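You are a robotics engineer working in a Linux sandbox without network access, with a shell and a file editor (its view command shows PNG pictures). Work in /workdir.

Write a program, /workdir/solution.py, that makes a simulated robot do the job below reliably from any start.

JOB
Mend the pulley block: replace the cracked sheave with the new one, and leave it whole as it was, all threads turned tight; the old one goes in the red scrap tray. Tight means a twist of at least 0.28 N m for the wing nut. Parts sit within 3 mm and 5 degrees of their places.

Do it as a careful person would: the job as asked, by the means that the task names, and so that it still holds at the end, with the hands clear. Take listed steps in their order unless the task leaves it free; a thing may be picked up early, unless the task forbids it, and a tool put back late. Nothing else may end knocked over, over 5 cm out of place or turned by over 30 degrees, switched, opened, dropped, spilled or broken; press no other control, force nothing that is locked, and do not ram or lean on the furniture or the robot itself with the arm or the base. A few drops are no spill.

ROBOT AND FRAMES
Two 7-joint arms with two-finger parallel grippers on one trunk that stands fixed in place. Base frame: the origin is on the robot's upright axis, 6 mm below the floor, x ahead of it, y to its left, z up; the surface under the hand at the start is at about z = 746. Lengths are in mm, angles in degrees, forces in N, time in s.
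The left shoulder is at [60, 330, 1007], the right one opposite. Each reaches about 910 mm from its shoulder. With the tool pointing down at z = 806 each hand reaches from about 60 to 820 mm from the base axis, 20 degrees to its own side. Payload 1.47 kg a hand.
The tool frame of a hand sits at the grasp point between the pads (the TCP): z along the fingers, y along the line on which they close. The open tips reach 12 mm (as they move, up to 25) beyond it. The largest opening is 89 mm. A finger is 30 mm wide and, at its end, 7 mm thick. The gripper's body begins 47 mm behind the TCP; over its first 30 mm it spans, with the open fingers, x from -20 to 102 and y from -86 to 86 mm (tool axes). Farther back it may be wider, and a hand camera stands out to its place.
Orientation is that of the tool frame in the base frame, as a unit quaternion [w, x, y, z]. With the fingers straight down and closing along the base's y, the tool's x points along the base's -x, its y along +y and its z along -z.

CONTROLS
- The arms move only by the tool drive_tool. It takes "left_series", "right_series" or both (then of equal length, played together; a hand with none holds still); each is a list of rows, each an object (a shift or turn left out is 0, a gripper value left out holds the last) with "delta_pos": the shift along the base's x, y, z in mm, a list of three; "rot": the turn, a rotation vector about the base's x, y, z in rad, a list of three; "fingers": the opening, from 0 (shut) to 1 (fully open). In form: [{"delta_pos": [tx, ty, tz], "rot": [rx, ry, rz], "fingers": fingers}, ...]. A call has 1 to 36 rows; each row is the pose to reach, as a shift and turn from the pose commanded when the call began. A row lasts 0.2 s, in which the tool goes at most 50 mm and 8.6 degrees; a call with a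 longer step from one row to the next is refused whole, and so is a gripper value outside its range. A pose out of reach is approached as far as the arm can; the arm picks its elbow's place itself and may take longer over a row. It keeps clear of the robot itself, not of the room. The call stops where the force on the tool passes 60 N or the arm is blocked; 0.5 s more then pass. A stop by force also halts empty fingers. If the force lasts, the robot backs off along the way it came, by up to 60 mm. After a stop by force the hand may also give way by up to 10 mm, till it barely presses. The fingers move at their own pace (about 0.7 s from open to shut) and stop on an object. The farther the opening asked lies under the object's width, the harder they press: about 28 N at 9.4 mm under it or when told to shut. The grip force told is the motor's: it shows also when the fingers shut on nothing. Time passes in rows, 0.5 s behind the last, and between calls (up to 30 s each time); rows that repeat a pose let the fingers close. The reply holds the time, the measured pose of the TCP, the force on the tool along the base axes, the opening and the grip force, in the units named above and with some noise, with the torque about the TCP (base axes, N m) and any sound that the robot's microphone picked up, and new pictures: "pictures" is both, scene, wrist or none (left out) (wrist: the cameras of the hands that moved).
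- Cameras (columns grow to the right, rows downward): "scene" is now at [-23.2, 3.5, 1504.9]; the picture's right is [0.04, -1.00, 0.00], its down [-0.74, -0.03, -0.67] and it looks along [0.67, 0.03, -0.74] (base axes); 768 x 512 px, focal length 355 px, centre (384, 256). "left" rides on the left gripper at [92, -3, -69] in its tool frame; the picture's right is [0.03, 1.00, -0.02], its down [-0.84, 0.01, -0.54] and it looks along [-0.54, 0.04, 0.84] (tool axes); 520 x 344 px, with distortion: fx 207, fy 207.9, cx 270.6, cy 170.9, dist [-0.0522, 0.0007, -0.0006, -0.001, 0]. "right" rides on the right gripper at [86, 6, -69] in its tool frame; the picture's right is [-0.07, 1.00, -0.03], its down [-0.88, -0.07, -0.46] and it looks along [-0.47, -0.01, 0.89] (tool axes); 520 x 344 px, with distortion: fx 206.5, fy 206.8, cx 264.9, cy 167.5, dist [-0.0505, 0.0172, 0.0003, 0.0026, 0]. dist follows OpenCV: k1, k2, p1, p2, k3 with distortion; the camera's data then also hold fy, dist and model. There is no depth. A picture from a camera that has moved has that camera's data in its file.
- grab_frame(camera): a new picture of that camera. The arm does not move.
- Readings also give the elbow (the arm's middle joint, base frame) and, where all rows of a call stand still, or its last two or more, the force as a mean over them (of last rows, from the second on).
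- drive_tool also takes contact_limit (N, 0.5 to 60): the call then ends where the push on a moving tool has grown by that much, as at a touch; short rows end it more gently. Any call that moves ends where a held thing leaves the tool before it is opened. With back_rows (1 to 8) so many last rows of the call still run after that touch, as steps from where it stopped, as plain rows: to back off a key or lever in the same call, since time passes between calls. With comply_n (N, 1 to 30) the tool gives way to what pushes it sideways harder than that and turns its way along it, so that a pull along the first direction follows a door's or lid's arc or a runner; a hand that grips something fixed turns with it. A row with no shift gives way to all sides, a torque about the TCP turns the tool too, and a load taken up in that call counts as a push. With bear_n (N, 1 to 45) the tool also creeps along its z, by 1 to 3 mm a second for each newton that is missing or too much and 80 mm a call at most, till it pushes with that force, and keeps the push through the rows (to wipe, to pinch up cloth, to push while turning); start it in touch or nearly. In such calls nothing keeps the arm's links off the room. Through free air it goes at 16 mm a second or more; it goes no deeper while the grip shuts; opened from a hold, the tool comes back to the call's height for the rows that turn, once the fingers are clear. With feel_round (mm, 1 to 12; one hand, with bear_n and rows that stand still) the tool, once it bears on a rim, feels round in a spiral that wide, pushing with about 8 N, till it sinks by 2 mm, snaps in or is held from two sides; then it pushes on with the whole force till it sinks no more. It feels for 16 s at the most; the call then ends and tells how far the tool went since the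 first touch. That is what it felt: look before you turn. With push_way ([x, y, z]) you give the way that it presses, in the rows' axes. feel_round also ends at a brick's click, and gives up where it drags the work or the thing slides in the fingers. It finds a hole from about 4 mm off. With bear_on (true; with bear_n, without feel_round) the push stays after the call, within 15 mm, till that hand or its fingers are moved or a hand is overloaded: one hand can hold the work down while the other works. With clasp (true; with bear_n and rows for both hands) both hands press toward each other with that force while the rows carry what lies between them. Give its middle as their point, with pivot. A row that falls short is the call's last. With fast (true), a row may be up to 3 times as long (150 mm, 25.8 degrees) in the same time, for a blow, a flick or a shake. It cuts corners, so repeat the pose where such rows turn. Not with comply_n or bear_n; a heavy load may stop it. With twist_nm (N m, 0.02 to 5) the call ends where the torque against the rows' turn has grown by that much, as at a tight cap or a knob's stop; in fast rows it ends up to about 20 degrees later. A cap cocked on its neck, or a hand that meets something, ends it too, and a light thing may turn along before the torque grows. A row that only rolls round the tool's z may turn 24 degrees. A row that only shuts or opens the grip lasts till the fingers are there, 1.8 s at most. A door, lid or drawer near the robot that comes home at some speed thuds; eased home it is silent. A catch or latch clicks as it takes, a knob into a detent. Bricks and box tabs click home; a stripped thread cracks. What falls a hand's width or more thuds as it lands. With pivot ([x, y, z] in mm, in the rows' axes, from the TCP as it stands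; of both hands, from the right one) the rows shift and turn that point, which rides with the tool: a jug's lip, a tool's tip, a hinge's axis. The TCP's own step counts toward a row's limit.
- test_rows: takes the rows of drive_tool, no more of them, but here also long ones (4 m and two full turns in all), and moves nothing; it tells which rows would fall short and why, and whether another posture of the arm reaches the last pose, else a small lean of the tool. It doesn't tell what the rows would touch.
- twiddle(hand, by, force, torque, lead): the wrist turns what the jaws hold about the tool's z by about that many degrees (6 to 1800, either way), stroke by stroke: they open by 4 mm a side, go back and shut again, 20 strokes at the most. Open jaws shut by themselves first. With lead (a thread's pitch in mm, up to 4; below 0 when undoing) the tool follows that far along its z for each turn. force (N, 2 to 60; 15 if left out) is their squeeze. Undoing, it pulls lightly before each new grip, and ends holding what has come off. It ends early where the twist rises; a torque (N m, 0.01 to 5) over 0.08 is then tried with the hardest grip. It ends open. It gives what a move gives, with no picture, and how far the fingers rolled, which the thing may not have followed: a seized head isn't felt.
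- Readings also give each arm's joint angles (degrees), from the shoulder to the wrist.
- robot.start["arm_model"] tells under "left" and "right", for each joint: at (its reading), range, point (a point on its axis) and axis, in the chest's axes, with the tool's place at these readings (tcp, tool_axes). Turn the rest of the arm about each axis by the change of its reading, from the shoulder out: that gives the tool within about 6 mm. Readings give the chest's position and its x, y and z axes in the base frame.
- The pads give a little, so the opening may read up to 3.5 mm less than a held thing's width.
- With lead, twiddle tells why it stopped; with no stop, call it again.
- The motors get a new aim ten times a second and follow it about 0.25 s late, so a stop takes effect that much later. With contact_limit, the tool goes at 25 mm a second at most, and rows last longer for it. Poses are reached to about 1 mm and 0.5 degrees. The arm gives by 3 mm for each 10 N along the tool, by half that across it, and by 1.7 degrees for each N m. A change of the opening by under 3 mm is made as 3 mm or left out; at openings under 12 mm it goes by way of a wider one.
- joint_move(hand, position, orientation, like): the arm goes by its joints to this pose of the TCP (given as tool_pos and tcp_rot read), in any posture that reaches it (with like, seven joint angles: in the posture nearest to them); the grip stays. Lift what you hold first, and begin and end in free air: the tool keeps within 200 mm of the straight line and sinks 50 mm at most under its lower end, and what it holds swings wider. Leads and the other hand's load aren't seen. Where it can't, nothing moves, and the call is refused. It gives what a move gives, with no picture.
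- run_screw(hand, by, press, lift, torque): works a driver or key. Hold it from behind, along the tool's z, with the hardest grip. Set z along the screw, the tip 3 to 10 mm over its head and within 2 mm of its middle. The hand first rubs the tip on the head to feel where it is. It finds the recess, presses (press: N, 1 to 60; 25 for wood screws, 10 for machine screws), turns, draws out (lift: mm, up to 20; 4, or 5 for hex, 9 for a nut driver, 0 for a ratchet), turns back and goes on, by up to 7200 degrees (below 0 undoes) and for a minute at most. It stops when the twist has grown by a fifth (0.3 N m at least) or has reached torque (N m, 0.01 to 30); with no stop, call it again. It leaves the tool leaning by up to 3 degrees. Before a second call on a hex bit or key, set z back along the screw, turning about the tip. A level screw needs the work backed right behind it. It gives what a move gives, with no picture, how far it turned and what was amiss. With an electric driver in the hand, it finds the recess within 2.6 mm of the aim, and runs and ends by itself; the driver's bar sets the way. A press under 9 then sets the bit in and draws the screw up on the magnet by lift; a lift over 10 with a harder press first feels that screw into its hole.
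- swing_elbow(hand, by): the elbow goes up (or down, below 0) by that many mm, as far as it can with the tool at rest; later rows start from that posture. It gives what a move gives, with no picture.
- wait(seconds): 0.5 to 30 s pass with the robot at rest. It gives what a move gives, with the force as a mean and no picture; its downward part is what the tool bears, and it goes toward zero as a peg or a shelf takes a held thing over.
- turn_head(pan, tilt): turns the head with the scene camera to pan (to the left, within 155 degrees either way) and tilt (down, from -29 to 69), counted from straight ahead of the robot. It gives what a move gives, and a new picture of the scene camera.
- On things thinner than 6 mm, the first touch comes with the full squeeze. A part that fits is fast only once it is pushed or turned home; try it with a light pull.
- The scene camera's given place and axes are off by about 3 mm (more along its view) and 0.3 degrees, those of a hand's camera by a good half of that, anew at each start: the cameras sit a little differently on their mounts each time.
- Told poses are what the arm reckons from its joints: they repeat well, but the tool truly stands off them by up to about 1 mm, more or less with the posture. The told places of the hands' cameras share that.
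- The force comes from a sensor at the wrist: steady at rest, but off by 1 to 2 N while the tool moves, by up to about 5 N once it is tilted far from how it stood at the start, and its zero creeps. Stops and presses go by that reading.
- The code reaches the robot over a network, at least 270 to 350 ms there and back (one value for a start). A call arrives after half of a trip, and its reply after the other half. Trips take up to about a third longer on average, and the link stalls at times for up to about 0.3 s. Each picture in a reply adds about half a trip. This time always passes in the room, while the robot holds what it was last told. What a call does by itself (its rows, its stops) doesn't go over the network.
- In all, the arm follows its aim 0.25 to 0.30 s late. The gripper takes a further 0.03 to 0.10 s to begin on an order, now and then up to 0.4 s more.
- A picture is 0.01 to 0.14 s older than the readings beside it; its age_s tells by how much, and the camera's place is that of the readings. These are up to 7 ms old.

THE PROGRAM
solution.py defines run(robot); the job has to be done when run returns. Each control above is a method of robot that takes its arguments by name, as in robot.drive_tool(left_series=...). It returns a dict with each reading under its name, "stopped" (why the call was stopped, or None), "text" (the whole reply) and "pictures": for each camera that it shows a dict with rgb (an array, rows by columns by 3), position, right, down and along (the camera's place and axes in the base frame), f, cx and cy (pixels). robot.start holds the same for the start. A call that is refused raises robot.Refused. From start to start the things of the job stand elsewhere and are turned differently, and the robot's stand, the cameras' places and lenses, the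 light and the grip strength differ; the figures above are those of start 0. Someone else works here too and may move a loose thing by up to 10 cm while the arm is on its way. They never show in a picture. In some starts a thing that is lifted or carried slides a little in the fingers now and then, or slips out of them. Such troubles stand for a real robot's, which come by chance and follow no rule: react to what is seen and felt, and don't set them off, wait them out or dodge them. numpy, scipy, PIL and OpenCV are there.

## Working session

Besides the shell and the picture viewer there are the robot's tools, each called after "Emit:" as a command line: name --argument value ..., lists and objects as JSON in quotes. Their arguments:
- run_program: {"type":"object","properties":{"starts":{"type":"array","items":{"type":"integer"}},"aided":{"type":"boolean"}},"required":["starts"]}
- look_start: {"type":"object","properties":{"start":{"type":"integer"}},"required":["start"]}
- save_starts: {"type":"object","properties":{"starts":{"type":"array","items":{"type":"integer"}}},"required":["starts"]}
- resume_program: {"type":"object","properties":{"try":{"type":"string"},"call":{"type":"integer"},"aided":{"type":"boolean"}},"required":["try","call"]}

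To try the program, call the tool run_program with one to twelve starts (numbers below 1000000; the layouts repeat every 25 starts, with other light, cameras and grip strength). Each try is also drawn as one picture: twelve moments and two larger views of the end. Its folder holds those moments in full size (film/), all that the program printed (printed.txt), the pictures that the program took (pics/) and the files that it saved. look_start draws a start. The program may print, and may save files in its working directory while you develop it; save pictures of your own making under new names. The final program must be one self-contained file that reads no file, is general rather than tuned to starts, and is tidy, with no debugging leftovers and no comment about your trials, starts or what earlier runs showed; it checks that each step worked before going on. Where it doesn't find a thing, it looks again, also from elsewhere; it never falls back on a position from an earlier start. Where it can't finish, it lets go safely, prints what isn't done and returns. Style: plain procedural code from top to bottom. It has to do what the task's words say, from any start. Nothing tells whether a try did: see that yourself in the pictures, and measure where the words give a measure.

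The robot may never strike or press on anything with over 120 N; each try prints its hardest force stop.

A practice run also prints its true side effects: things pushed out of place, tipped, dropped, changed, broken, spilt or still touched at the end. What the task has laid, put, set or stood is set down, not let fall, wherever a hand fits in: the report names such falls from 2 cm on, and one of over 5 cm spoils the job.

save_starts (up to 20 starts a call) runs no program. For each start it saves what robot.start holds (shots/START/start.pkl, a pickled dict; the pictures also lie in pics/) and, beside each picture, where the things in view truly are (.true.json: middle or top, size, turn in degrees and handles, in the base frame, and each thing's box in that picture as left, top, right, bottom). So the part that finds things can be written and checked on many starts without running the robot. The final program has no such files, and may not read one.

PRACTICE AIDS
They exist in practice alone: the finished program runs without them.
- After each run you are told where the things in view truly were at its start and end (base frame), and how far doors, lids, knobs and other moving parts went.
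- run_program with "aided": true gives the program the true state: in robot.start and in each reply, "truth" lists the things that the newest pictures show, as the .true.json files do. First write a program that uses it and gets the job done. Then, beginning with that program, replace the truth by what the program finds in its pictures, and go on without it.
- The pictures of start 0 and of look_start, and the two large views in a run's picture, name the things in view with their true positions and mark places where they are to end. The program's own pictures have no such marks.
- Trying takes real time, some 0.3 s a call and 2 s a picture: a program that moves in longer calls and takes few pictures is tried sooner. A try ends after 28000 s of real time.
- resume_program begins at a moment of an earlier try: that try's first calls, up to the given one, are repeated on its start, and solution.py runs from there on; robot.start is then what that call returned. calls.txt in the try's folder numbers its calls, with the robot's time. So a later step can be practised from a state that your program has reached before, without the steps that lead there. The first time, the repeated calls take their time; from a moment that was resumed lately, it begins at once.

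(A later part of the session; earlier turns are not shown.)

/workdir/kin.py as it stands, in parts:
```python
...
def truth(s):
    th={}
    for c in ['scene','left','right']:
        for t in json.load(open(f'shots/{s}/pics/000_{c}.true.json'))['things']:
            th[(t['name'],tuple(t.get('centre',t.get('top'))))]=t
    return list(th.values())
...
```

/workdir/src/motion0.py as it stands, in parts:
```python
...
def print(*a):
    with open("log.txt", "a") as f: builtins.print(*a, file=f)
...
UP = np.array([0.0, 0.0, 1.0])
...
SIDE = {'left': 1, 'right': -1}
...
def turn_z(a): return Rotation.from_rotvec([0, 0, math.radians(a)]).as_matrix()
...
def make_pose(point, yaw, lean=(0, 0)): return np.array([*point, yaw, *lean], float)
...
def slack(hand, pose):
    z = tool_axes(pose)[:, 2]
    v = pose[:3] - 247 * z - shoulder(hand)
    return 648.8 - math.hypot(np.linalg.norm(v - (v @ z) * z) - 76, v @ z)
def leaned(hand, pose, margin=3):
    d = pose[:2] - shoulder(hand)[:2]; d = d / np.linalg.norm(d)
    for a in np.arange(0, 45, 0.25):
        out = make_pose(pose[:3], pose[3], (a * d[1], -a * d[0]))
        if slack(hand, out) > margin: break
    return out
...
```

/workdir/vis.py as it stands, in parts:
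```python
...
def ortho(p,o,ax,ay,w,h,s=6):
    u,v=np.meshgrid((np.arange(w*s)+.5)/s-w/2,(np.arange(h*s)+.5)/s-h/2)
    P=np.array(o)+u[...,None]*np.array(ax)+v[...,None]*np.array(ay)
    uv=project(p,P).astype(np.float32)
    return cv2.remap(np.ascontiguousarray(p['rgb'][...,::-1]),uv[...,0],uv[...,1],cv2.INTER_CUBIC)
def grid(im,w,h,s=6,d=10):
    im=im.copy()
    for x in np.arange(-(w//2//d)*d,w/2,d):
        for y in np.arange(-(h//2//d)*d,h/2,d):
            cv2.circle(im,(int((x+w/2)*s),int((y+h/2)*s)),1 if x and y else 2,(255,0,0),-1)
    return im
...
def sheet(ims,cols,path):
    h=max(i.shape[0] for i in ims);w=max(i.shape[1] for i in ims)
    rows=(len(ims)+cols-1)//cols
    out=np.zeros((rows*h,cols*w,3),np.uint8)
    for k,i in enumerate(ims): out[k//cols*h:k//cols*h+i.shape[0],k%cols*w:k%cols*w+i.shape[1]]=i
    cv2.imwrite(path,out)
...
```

View /workdir/mine/r10_x.png

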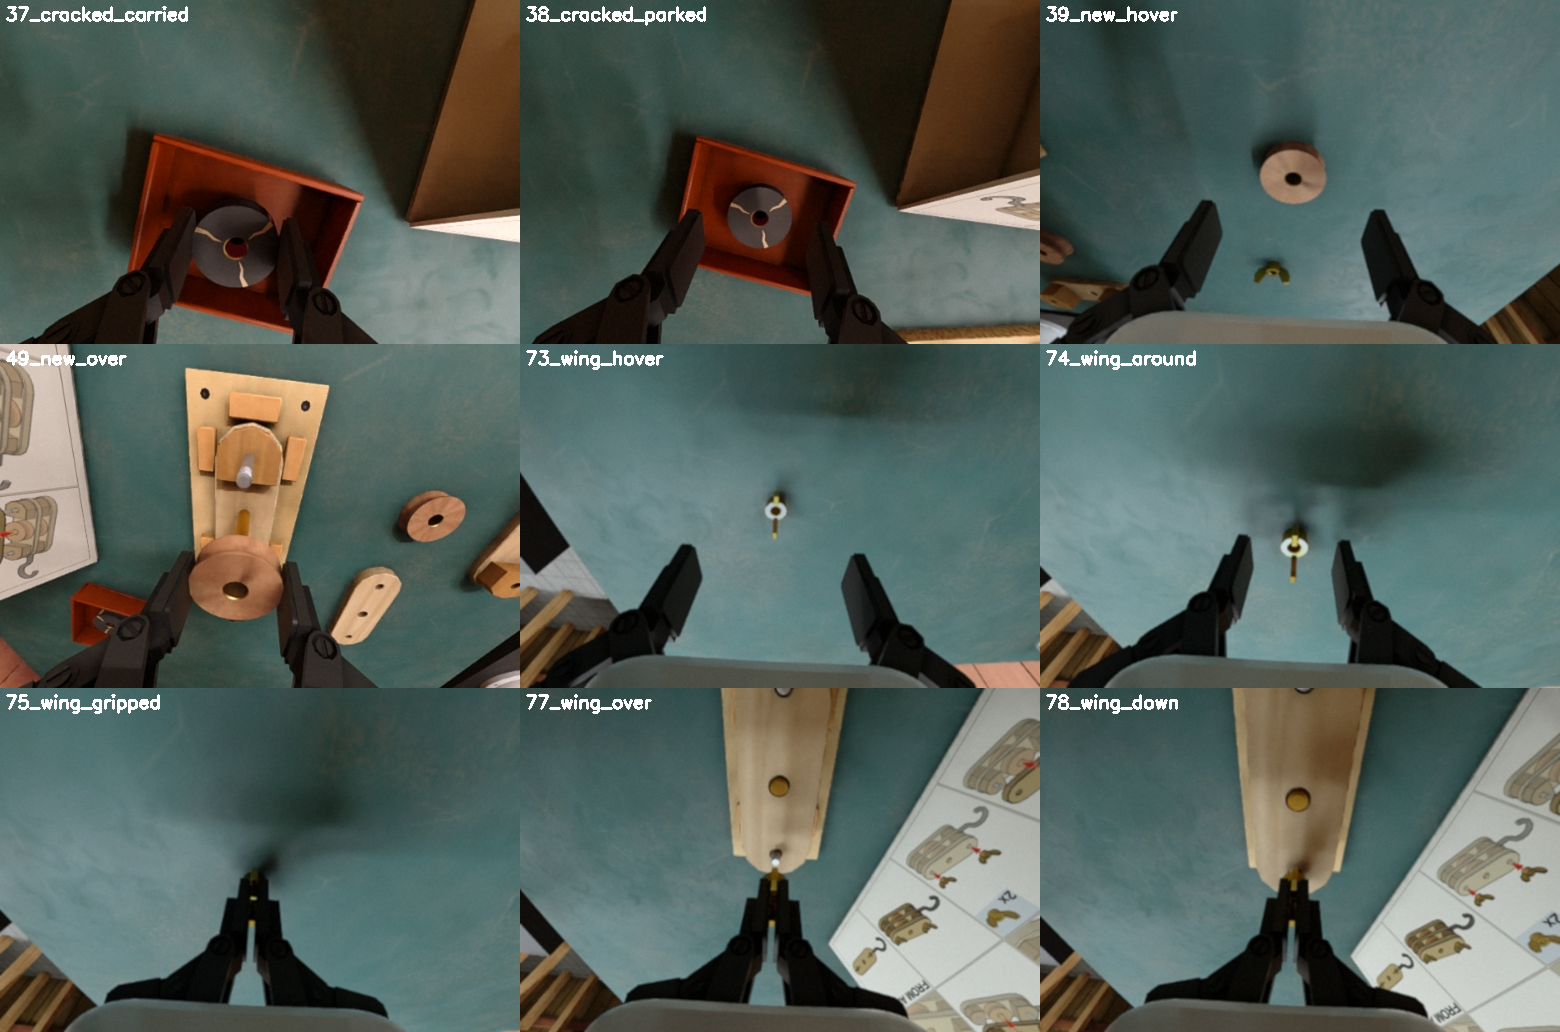

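View /workdir/mine/scenes.png

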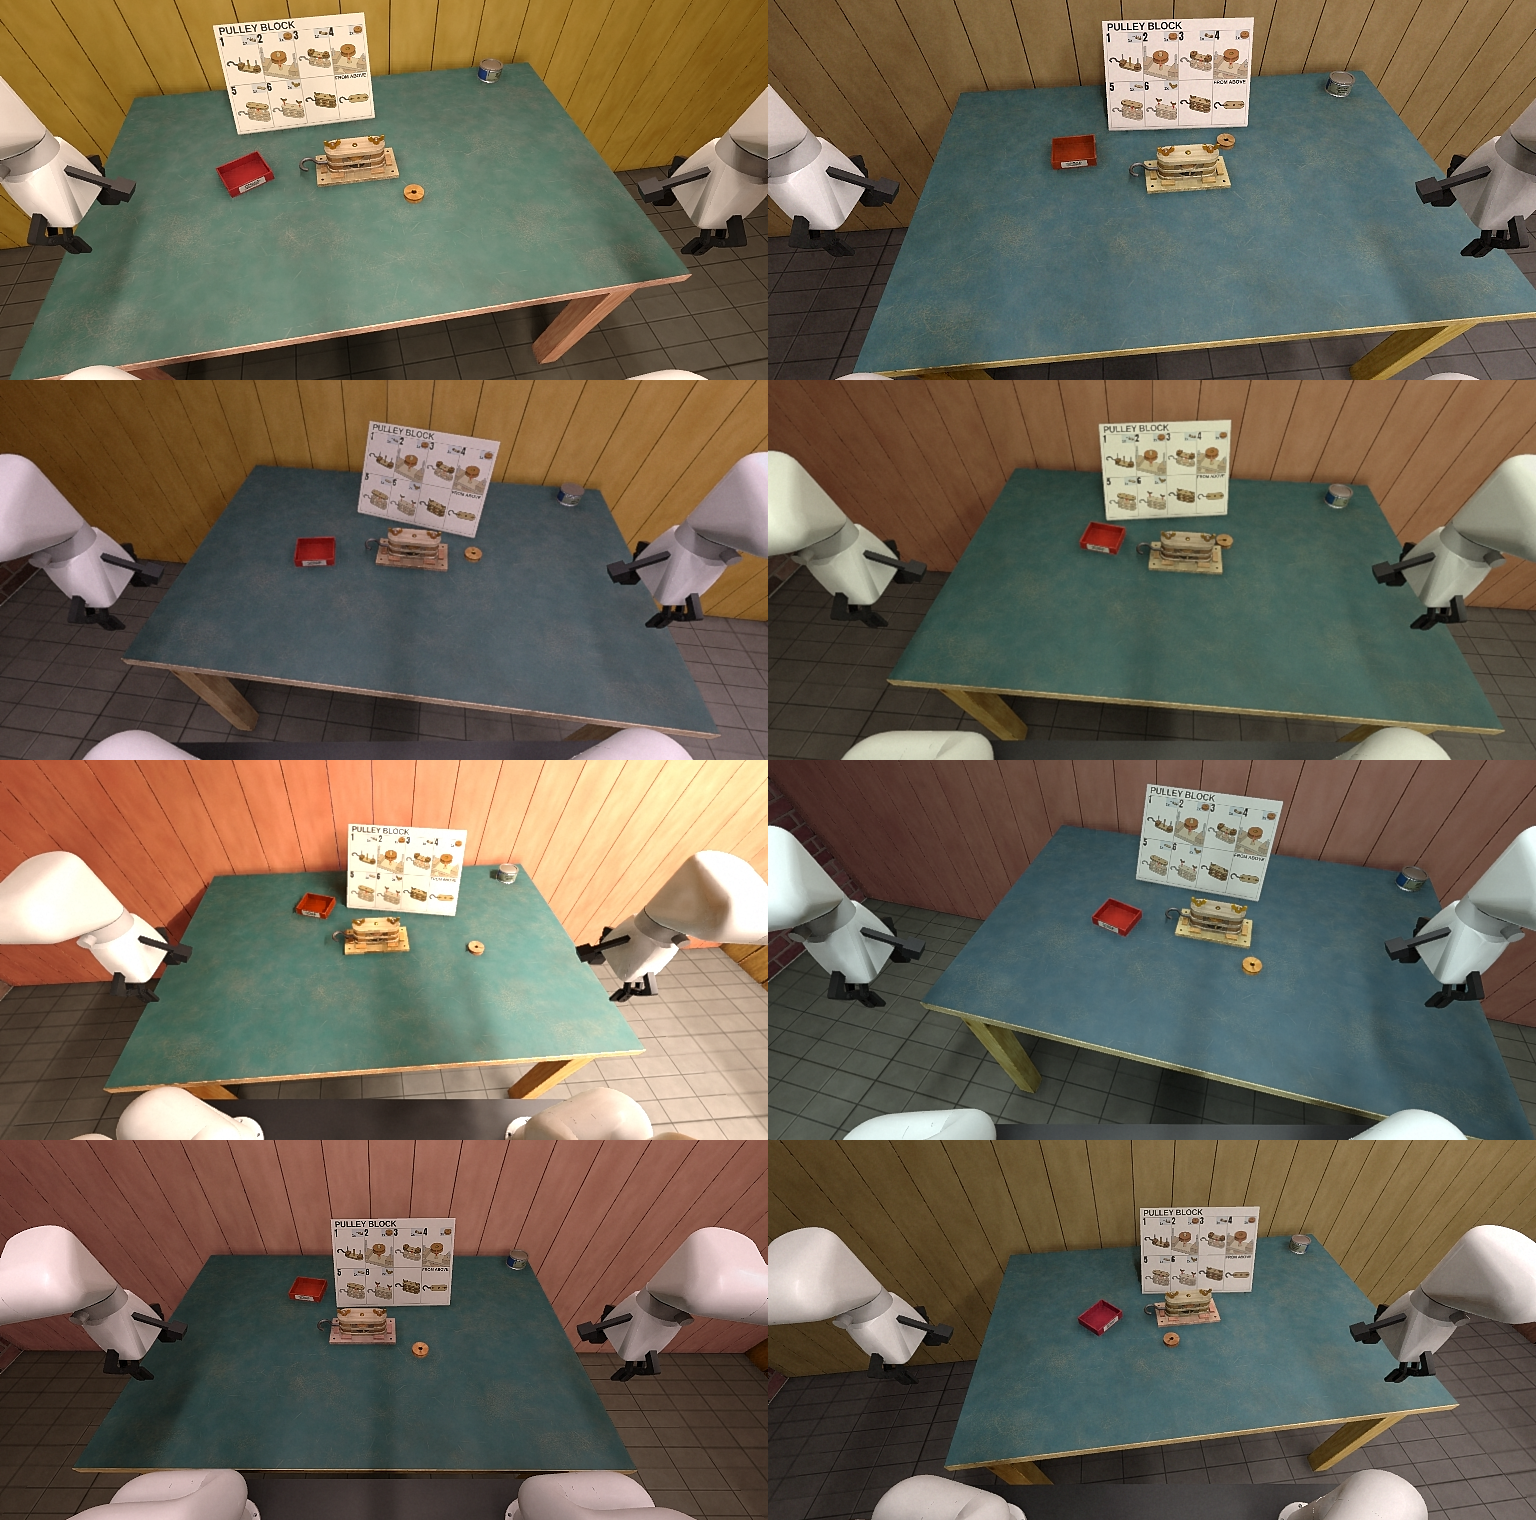

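```bash
cd /workdir && cat > /tmp/s.py <<'E'
import sys; sys.path.insert(0,'/workdir')
from vis import *
def P(n): return pickle.load(open(f'runs/010_start12/{n}.pkl','rb'))
d=P('27_cracked_hover')
for t in d['truth']: print(t)
a=np.radians(-86); ax=[np.cos(a),np.sin(a),0]; ay=[np.sin(a),-np.cos(a),0]
T=749
ims=[]
for n,z in (('27_cracked_hover',12),('27_cracked_hover',22),('27_cracked_hover',44),('06_wing_lifted',22)):
    im=ortho(P(n)['pic'],[680.8,26,T+z],ax,ay,340,120,4)
    ims.append(grid(im,340,120,4))
sheet(ims,1,'mine/o1.png')
E
python3 /tmp/s.py
```

```text
{'name': 'new sheave', 'centre': [641.0, -318.0, 757.0], 'size': [50.0, 50.0, 16.0], 'yaw': 176.0, 'tilt': 0, 'foot_top_z': [749.0, 765.0]}
{'name': 'middle cheek', 'centre': [365.0, 0.0, 763.0], 'size': [160.0, 58.0, 28.0], 'yaw': -86.0, 'tilt': 0, 'foot_top_z': [749.0, 777.0]}
{'name': 'sheave', 'centre': [489.0, 1.0, 757.0], 'size': [50.0, 50.0, 16.0], 'yaw': -86.0, 'tilt': 0, 'foot_top_z': [749.0, 765.0]}
{'name': 'top cheek', 'centre': [489.0, 160.0, 756.0], 'size': [160.0, 58.0, 14.0], 'yaw': -86.0, 'tilt': 0, 'foot_top_z': [749.0, 763.0]}
{'name': 'wing nut', 'centre': [490.0, 300.0, 761.0], 'size': [44.0, 17.0, 24.0], 'yaw': 94.0, 'tilt': 0, 'foot_top_z': [749.0, 773.0]}
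{'name': 'wing nut', 'centre': [491.0, -302.0, 761.0], 'size': [44.0, 17.0, 24.0], 'yaw': -86.0, 'tilt': 0, 'foot_top_z': [749.0, 773.0]}
{'name': 'cracked sheave', 'centre': [681.0, 27.0, 783.0], 'size': [50.0, 50.0, 16.0], 'yaw': -86.0, 'tilt': 0, 'foot_top_z': [775.0, 791.0]}
{'name': 'red scrap tray inside', 'top': [858.0, 265.0, 753.0], 'size': [110.0, 90.0], 'yaw': -105.0}
{'name': 'hook cheek', 'centre': [678.0, 65.0, 804.0], 'size': [237.0, 58.0, 86.0], 'yaw': -86.0, 'tilt': 0, 'foot_top_z': [761.0, 847.0]}
{'name': 'leaflet', 'centre': [932.0, -76.0, 882.0], 'size': [420.0, 193.0, 265.0], 'yaw': -97.0, 'tilt': 0, 'foot_top_z': [749.0, 1015.0]}
{'name': 'red scrap tray', 'centre': [858.0, 265.0, 764.0], 'size': [120.0, 100.0, 30.0], 'yaw': -105.0, 'tilt': 0, 'foot_top_z': [749.0, 779.0]}
```

View /workdir/mine/o1.png

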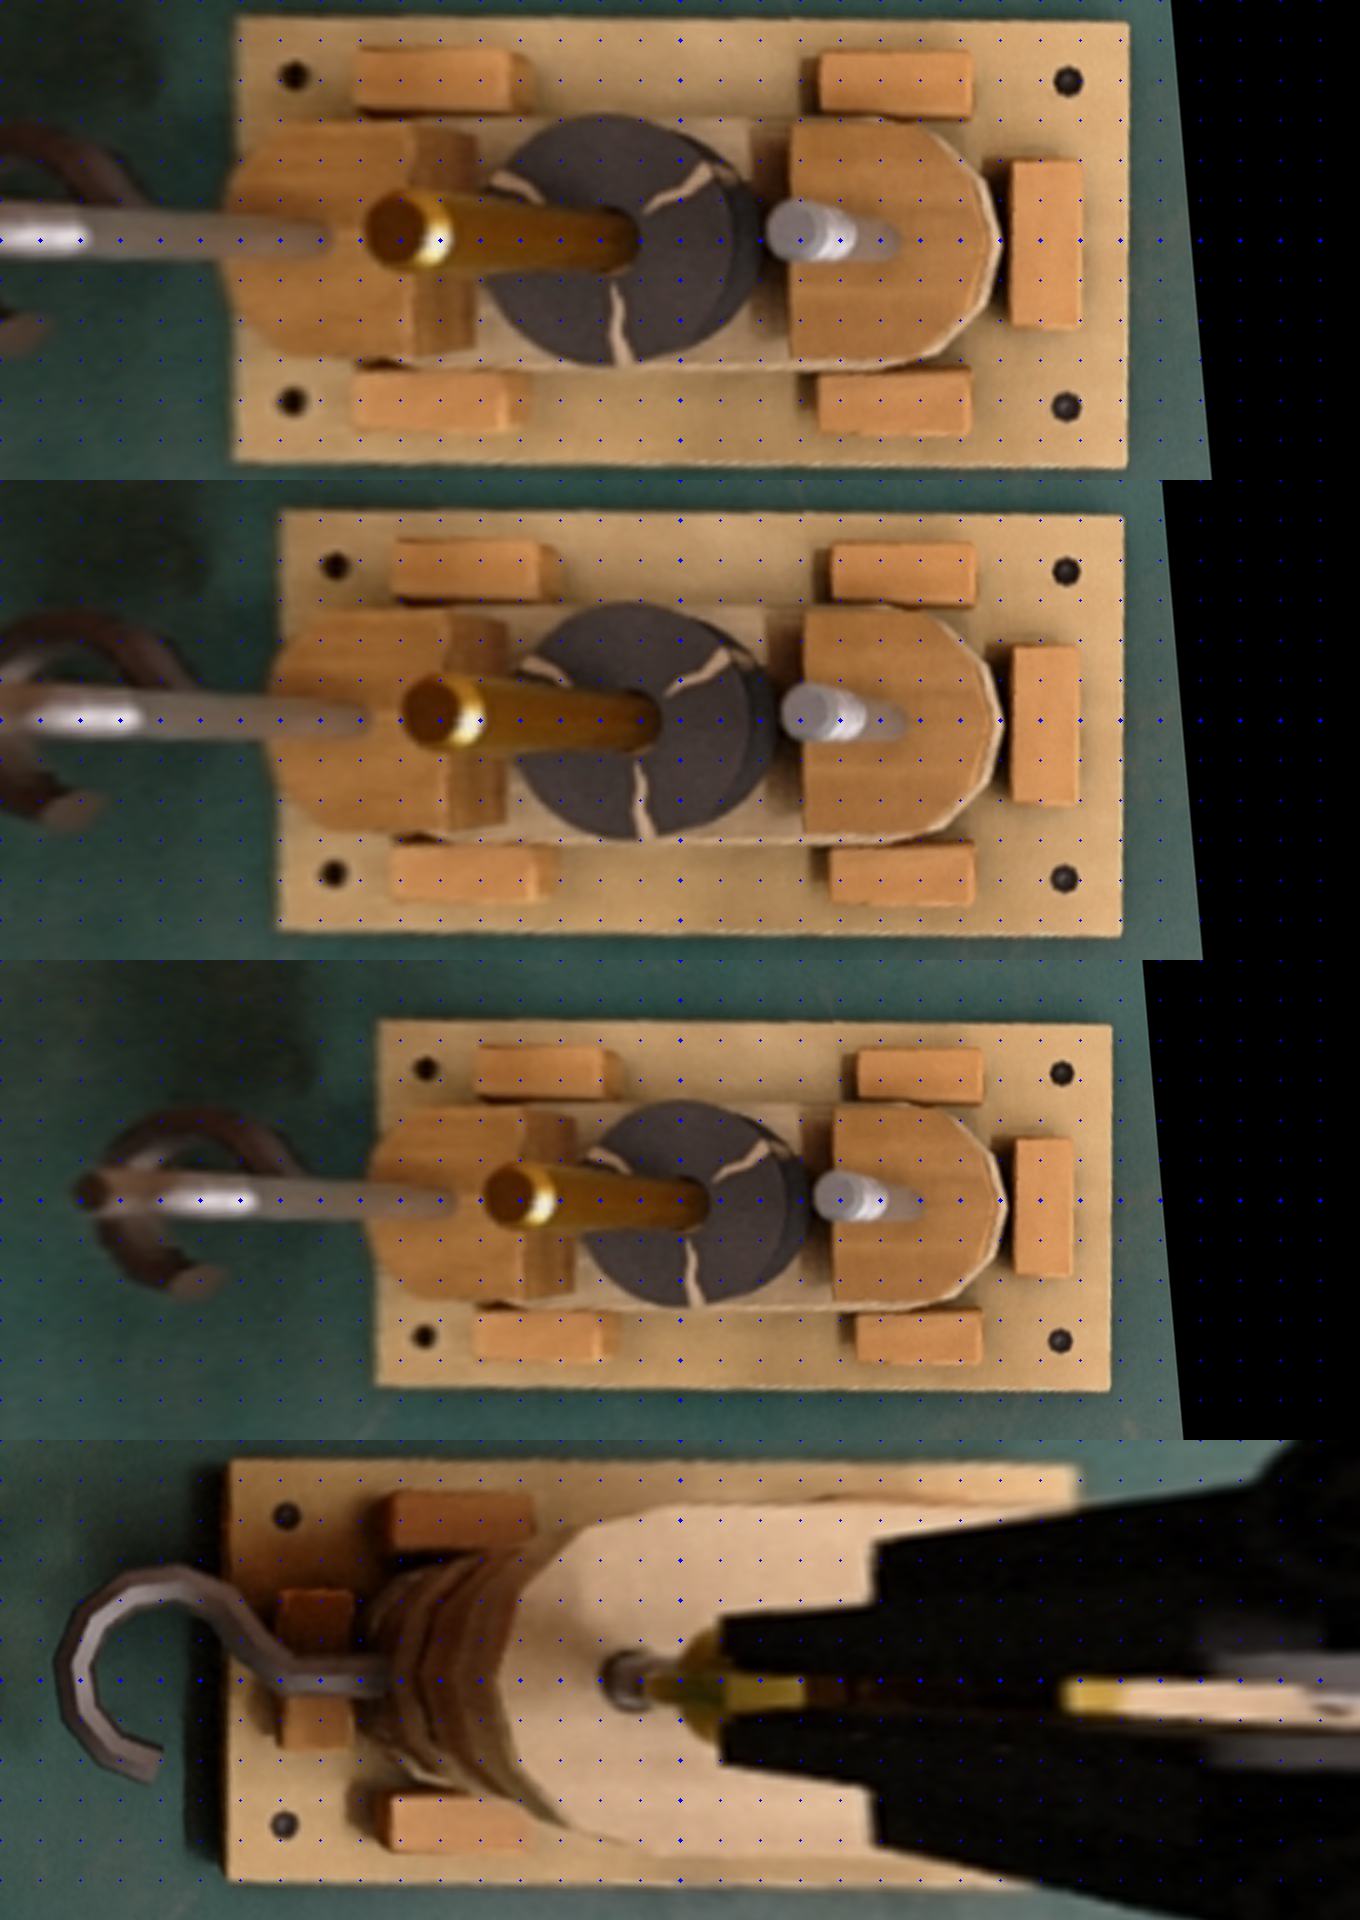

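```bash
cd /workdir && cat > /tmp/s.py <<'E'
import sys; sys.path.insert(0,'/workdir'); sys.path.insert(0,'/workdir/src')
import builtins
from motion0 import *
print=builtins.print
from kin import truth
def need(h,p,axis=None):
    if axis is None: return np.linalg.norm(leaned(h,make_pose(p,0),2)[4:])
    for a in np.arange(0,45,.5):
        for s in (1,-1):
            if slack(h,make_pose(p,0,s*a*axis))>2: return a
    return 99
for s in range(25):
    T={t['name']:t for t in truth(s)}
    c=np.array(T['top cheek']['centre']); tb=c[2]-79; c[2]=tb; yaw=T['top cheek']['yaw']
    W=max(SIDE,key=lambda h:slack(h,make_pose(c,0)))
    ax=turn_z(yaw)[:2,1]
    n=np.array(T['new sheave']['centre']); tr=np.array(T['red scrap tray']['centre']); lf=T['leaflet']
    rel=lambda p:(turn_z(yaw).T@(p-c))[:2].round()
    Rl=turn_z(lf['yaw']); dl=lambda p:(Rl.T@(p-lf['centre']))[:2].round()
    print(s,c.round(),yaw,W[0],'sl',round(slack(W,make_pose(c+130*UP,0))),'any',need(W,c+130*UP),'axis',need(W,c+130*UP,ax),'| new',rel(n),dl(n),[need(h,n+20*UP) for h in SIDE],'| tray',rel(tr),dl(tr),[need(h,tr+20*UP) for h in SIDE],'blk',dl(c))
E
python3 /tmp/s.py | sed 's/np.float64//g; s/0000000[0-9]*//g; s/9999999[0-9]*//g'
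```

```text
Traceback (most recent call last):
  File "/tmp/s.py", line 17, in <module>
    n=np.array(T['new sheave']['centre']); tr=np.array(T['red scrap tray']['centre']); lf=T['leaflet']
                                                       ~^^^^^^^^^^^^^^^^^^
KeyError: 'red scrap tray'
```

```bash
cd /workdir && python3 - <<'E'
from kin import truth
for t in truth(0): print(t)
E
sed -i "s/T\['red scrap tray'\]\['centre'\]/T['red scrap tray inside']['top']/" /tmp/s.py; python3 /tmp/s.py | sed 's/np.float64//g; s/0000000[0-9]*//g; s/9999999[0-9]*//g'
```

```text
{'name': 'new sheave', 'centre': [571.0, -285.0, 754.0], 'size': [50.0, 50.0, 16.0], 'yaw': 85.0, 'tilt': 0, 'foot_top_z': [746.0, 762.0], 'box': [195, 188, 218, 210]}
{'name': 'middle cheek', 'centre': [664.0, 27.0, 804.0], 'size': [160.0, 58.0, 28.0], 'yaw': -87.0, 'tilt': 0, 'foot_top_z': [790.0, 818.0], 'box': [304, 220, 348, 240]}
{'name': 'sheave', 'centre': [664.0, 27.0, 808.0], 'size': [50.0, 50.0, 16.0], 'yaw': -87.0, 'tilt': 0, 'foot_top_z': [800.0, 816.0], 'box': [327, 224, 347, 231]}
{'name': 'top cheek', 'centre': [664.0, 27.0, 825.0], 'size': [160.0, 58.0, 14.0], 'yaw': -87.0, 'tilt': 0, 'foot_top_z': [818.0, 832.0], 'box': [306, 228, 346, 253]}
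{'name': 'wing nut', 'centre': [661.0, 84.0, 844.0], 'size': [44.0, 17.0, 24.0], 'yaw': -87.0, 'tilt': 0, 'foot_top_z': [832.0, 856.0]}
{'name': 'wing nut', 'centre': [666.0, -30.0, 844.0], 'size': [44.0, 17.0, 24.0], 'yaw': -87.0, 'tilt': 0, 'foot_top_z': [832.0, 856.0], 'box': [309, 243, 329, 255]}
{'name': 'cracked sheave', 'centre': [664.0, 27.0, 780.0], 'size': [50.0, 50.0, 16.0], 'yaw': -87.0, 'tilt': 0, 'foot_top_z': [772.0, 788.0], 'box': [324, 216, 343, 222]}
{'name': 'red scrap tray inside', 'top': [667.0, 396.0, 749.0], 'size': [110.0, 90.0], 'yaw': -97.0}Traceback (most recent call last):
  File "/tmp/s.py", line 17, in <module>
    n=np.array(T['new sheave']['centre']); tr=np.array(T['red scrap tray inside']['top']); lf=T['leaflet']
                                                                                              ~^^^^^^^^^^^
KeyError: 'leaflet'
```

```bash
cd /workdir && python3 - <<'E'
s=open('/tmp/s.py').read()
s=s.replace("lf=T['leaflet']","lf=T.get('leaflet',{'centre':c*np.nan,'yaw':0})").replace("p-lf['centre']","p-np.array(lf['centre'])")
open('/tmp/s.py','w').write(s)
E
python3 /tmp/s.py | sed 's/np.float64//g; s/0000000[0-9]*//g; s/9999999[0-9]*//g'
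```

```text
0 [664.  27. 746.] -87.0 l sl 38 any 0.0 axis 0.0 | new [ 307. -109.] [nan nan] [(19.5), (0.0)] | tray [-368.   22.] [nan nan] [(0.0), (44.75)] blk [nan nan]
1 [712.  80. 747.] -81.0 l sl 16 any 0.0 axis 0.0 | new [ 136. -124.] [nan nan] [(0.0), (0.0)] | tray [-301.   11.] [nan nan] [(0.0), (44.75)] blk [nan nan]
2 [674. -76. 749.] -89.0 r sl 48 any 0.0 axis 0.0 | new [187. -48.] [nan nan] [(26.24), (0.0)] | tray [-256.  -37.] [nan nan] [(0.0), (10.5)] blk [nan nan]
3 [696. -83. 732.] -85.0 r sl 34 any 0.0 axis 0.0 | new [133. 117.] [nan nan] [(44.75), (12.75)] | tray [-304.  106.] [nan nan] [(0.0), (44.75)] blk [nan nan]
4 [634. -52. 743.] -90.0 r sl 76 any 0.0 axis 0.0 | new [383. -88.] [nan nan] [(44.75), (0.0)] | tray [-300.  102.] [nan nan] [(0.0), (44.75)] blk [nan nan]
5 [696.  89. 744.] -83.0 l sl 34 any 0.0 axis 0.0 | new [330. -35.] [nan nan] [(42.25), (0.0)] | tray [-304.   37.] [nan nan] [(0.0), (44.74)] blk [nan nan]
6 [711. -89. 734.] -98.0 r sl 22 any 0.0 axis 0.0 | new [191.  23.] [nan nan] [(44.75), (0.0)] | tray [-305.  -38.] [nan nan] [(0.0), (40.25)] blk [nan nan]
7 [ 679. -115.  747.] -88.0 r sl 58 any 0.0 axis 0.0 | new [212. -34.] [nan nan] [(44.75), (0.0)] | tray [-341.   55.] [nan nan] [(0.0), (44.75)] blk [nan nan]
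8 [ 690. -109.  736.] -94.0 r sl 48 any 0.0 axis 0.0 | new [124.  78.] [nan nan] [(44.75), (0.0)] | tray [-267.   59.] [nan nan] [(1.4), (40.75)] blk [nan nan]
9 [675.  13. 739.] -92.0 l sl 23 any 0.0 axis 0.0 | new [225.  42.] [nan nan] [(35.5), (0.0)] | tray [-261.  -28.] [nan nan] [(0.0), (37.0)] blk [nan nan]
10 [ 688. -182.  749.] -92.0 r sl 67 any 0.0 axis 0.0 | new [  40. -147.] [nan nan] [(1.25), (0.0)] | tray [-307.  -45.] [nan nan] [(0.0), (6.25)] blk [nan nan]
11 [703. 128. 738.] -82.0 l sl 41 any 0.0 axis 0.0 | new [  98. -134.] [nan nan] [(0.0), (0.0)] | tray [-295.  130.] [nan nan] [(4.0), (44.75)] blk [nan nan]
12 [681.  26. 749.] -86.0 l sl 22 any 0.0 axis 0.0 | new [340. -64.] [nan nan] [(44.75), (0.0)] | tray [-226.  193.] [nan nan] [(19.75), (44.75)] blk [nan nan]
13 [708.  73. 743.] -84.0 l sl 18 any 0.0 axis 0.0 | new [311. -94.] [nan nan] [(26.25), (0.0)] | tray [-253.  -67.] [nan nan] [(0.0), (38.75)] blk [nan nan]
14 [666. -11. 748.] -88.0 r sl 29 any 0.0 axis 0.0 | new [268. -77.] [nan nan] [(23.74), (0.0)] | tray [-300.  123.] [nan nan] [(0.0), (44.75)] blk [nan nan]
15 [677. -63. 744.] -90.0 r sl 42 any 0.0 axis 0.0 | new [ 214. -113.] [nan nan] [(16.5), (0.0)] | tray [-246.   39.] [nan nan] [(0.0), (30.)] blk [nan nan]
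16 [ 718. -184.  739.] -104.0 r sl 41 any 0.0 axis 0.0 | new [ 120. -125.] [nan nan] [(15.74), (0.0)] | tray [-297.  -35.] [nan nan] [(1.5), (27.4)] blk [nan nan]
17 [678. -56. 749.] -89.0 r sl 37 any 0.0 axis 0.0 | new [188.  -1.] [nan nan] [(34.25), (0.0)] | tray [-295.   27.] [nan nan] [(0.0), (39.75)] blk [nan nan]
18 [ 721. -166.  737.] -83.0 r sl 34 any 0.0 axis 0.0 | new [ -14. -177.] [nan nan] [(0.0), (0.0)] | tray [-316.  -64.] [nan nan] [(0.0), (1.)] blk [nan nan]
19 [649.  -1. 736.] -90.0 r sl 41 any 0.0 axis 0.0 | new [340.  14.] [nan nan] [(44.75), (0.0)] | tray [-342.   39.] [nan nan] [(0.0), (44.75)] blk [nan nan]
20 [649. -93. 736.] -88.0 r sl 80 any 0.0 axis 0.0 | new [185.  72.] [nan nan] [(44.75), (0.0)] | tray [-295.   30.] [nan nan] [(0.0), (22.5)] blk [nan nan]
21 [701. -31. 740.] -98.0 r sl 8 any 0.0 axis 0.0 | new [177. -19.] [nan nan] [(19.75), (0.0)] | tray [-262.  -13.] [nan nan] [(0.0), (44.75)] blk [nan nan]
22 [635.  67. 736.] -90.0 l sl 82 any 0.0 axis 0.0 | new [188. -84.] [nan nan] [(0.0), (0.0)] | tray [-220.  205.] [nan nan] [(14.5), (44.75)] blk [nan nan]
23 [ 705. -139.  749.] -100.0 r sl 40 any 0.0 axis 0.0 | new [ 136. -195.] [nan nan] [(0.0), (0.0)] | tray [-304.  -28.] [nan nan] [(0.0), (29.)] blk [nan nan]
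24 [ 735. -125.  731.] -83.0 r sl 11 any 0.0 axis 0.0 | new [ -76. -123.] [nan nan] [(0.0), (0.0)] | tray [-306.    5.] [nan nan] [(0.0), (26.)] blk [nan nan]
```

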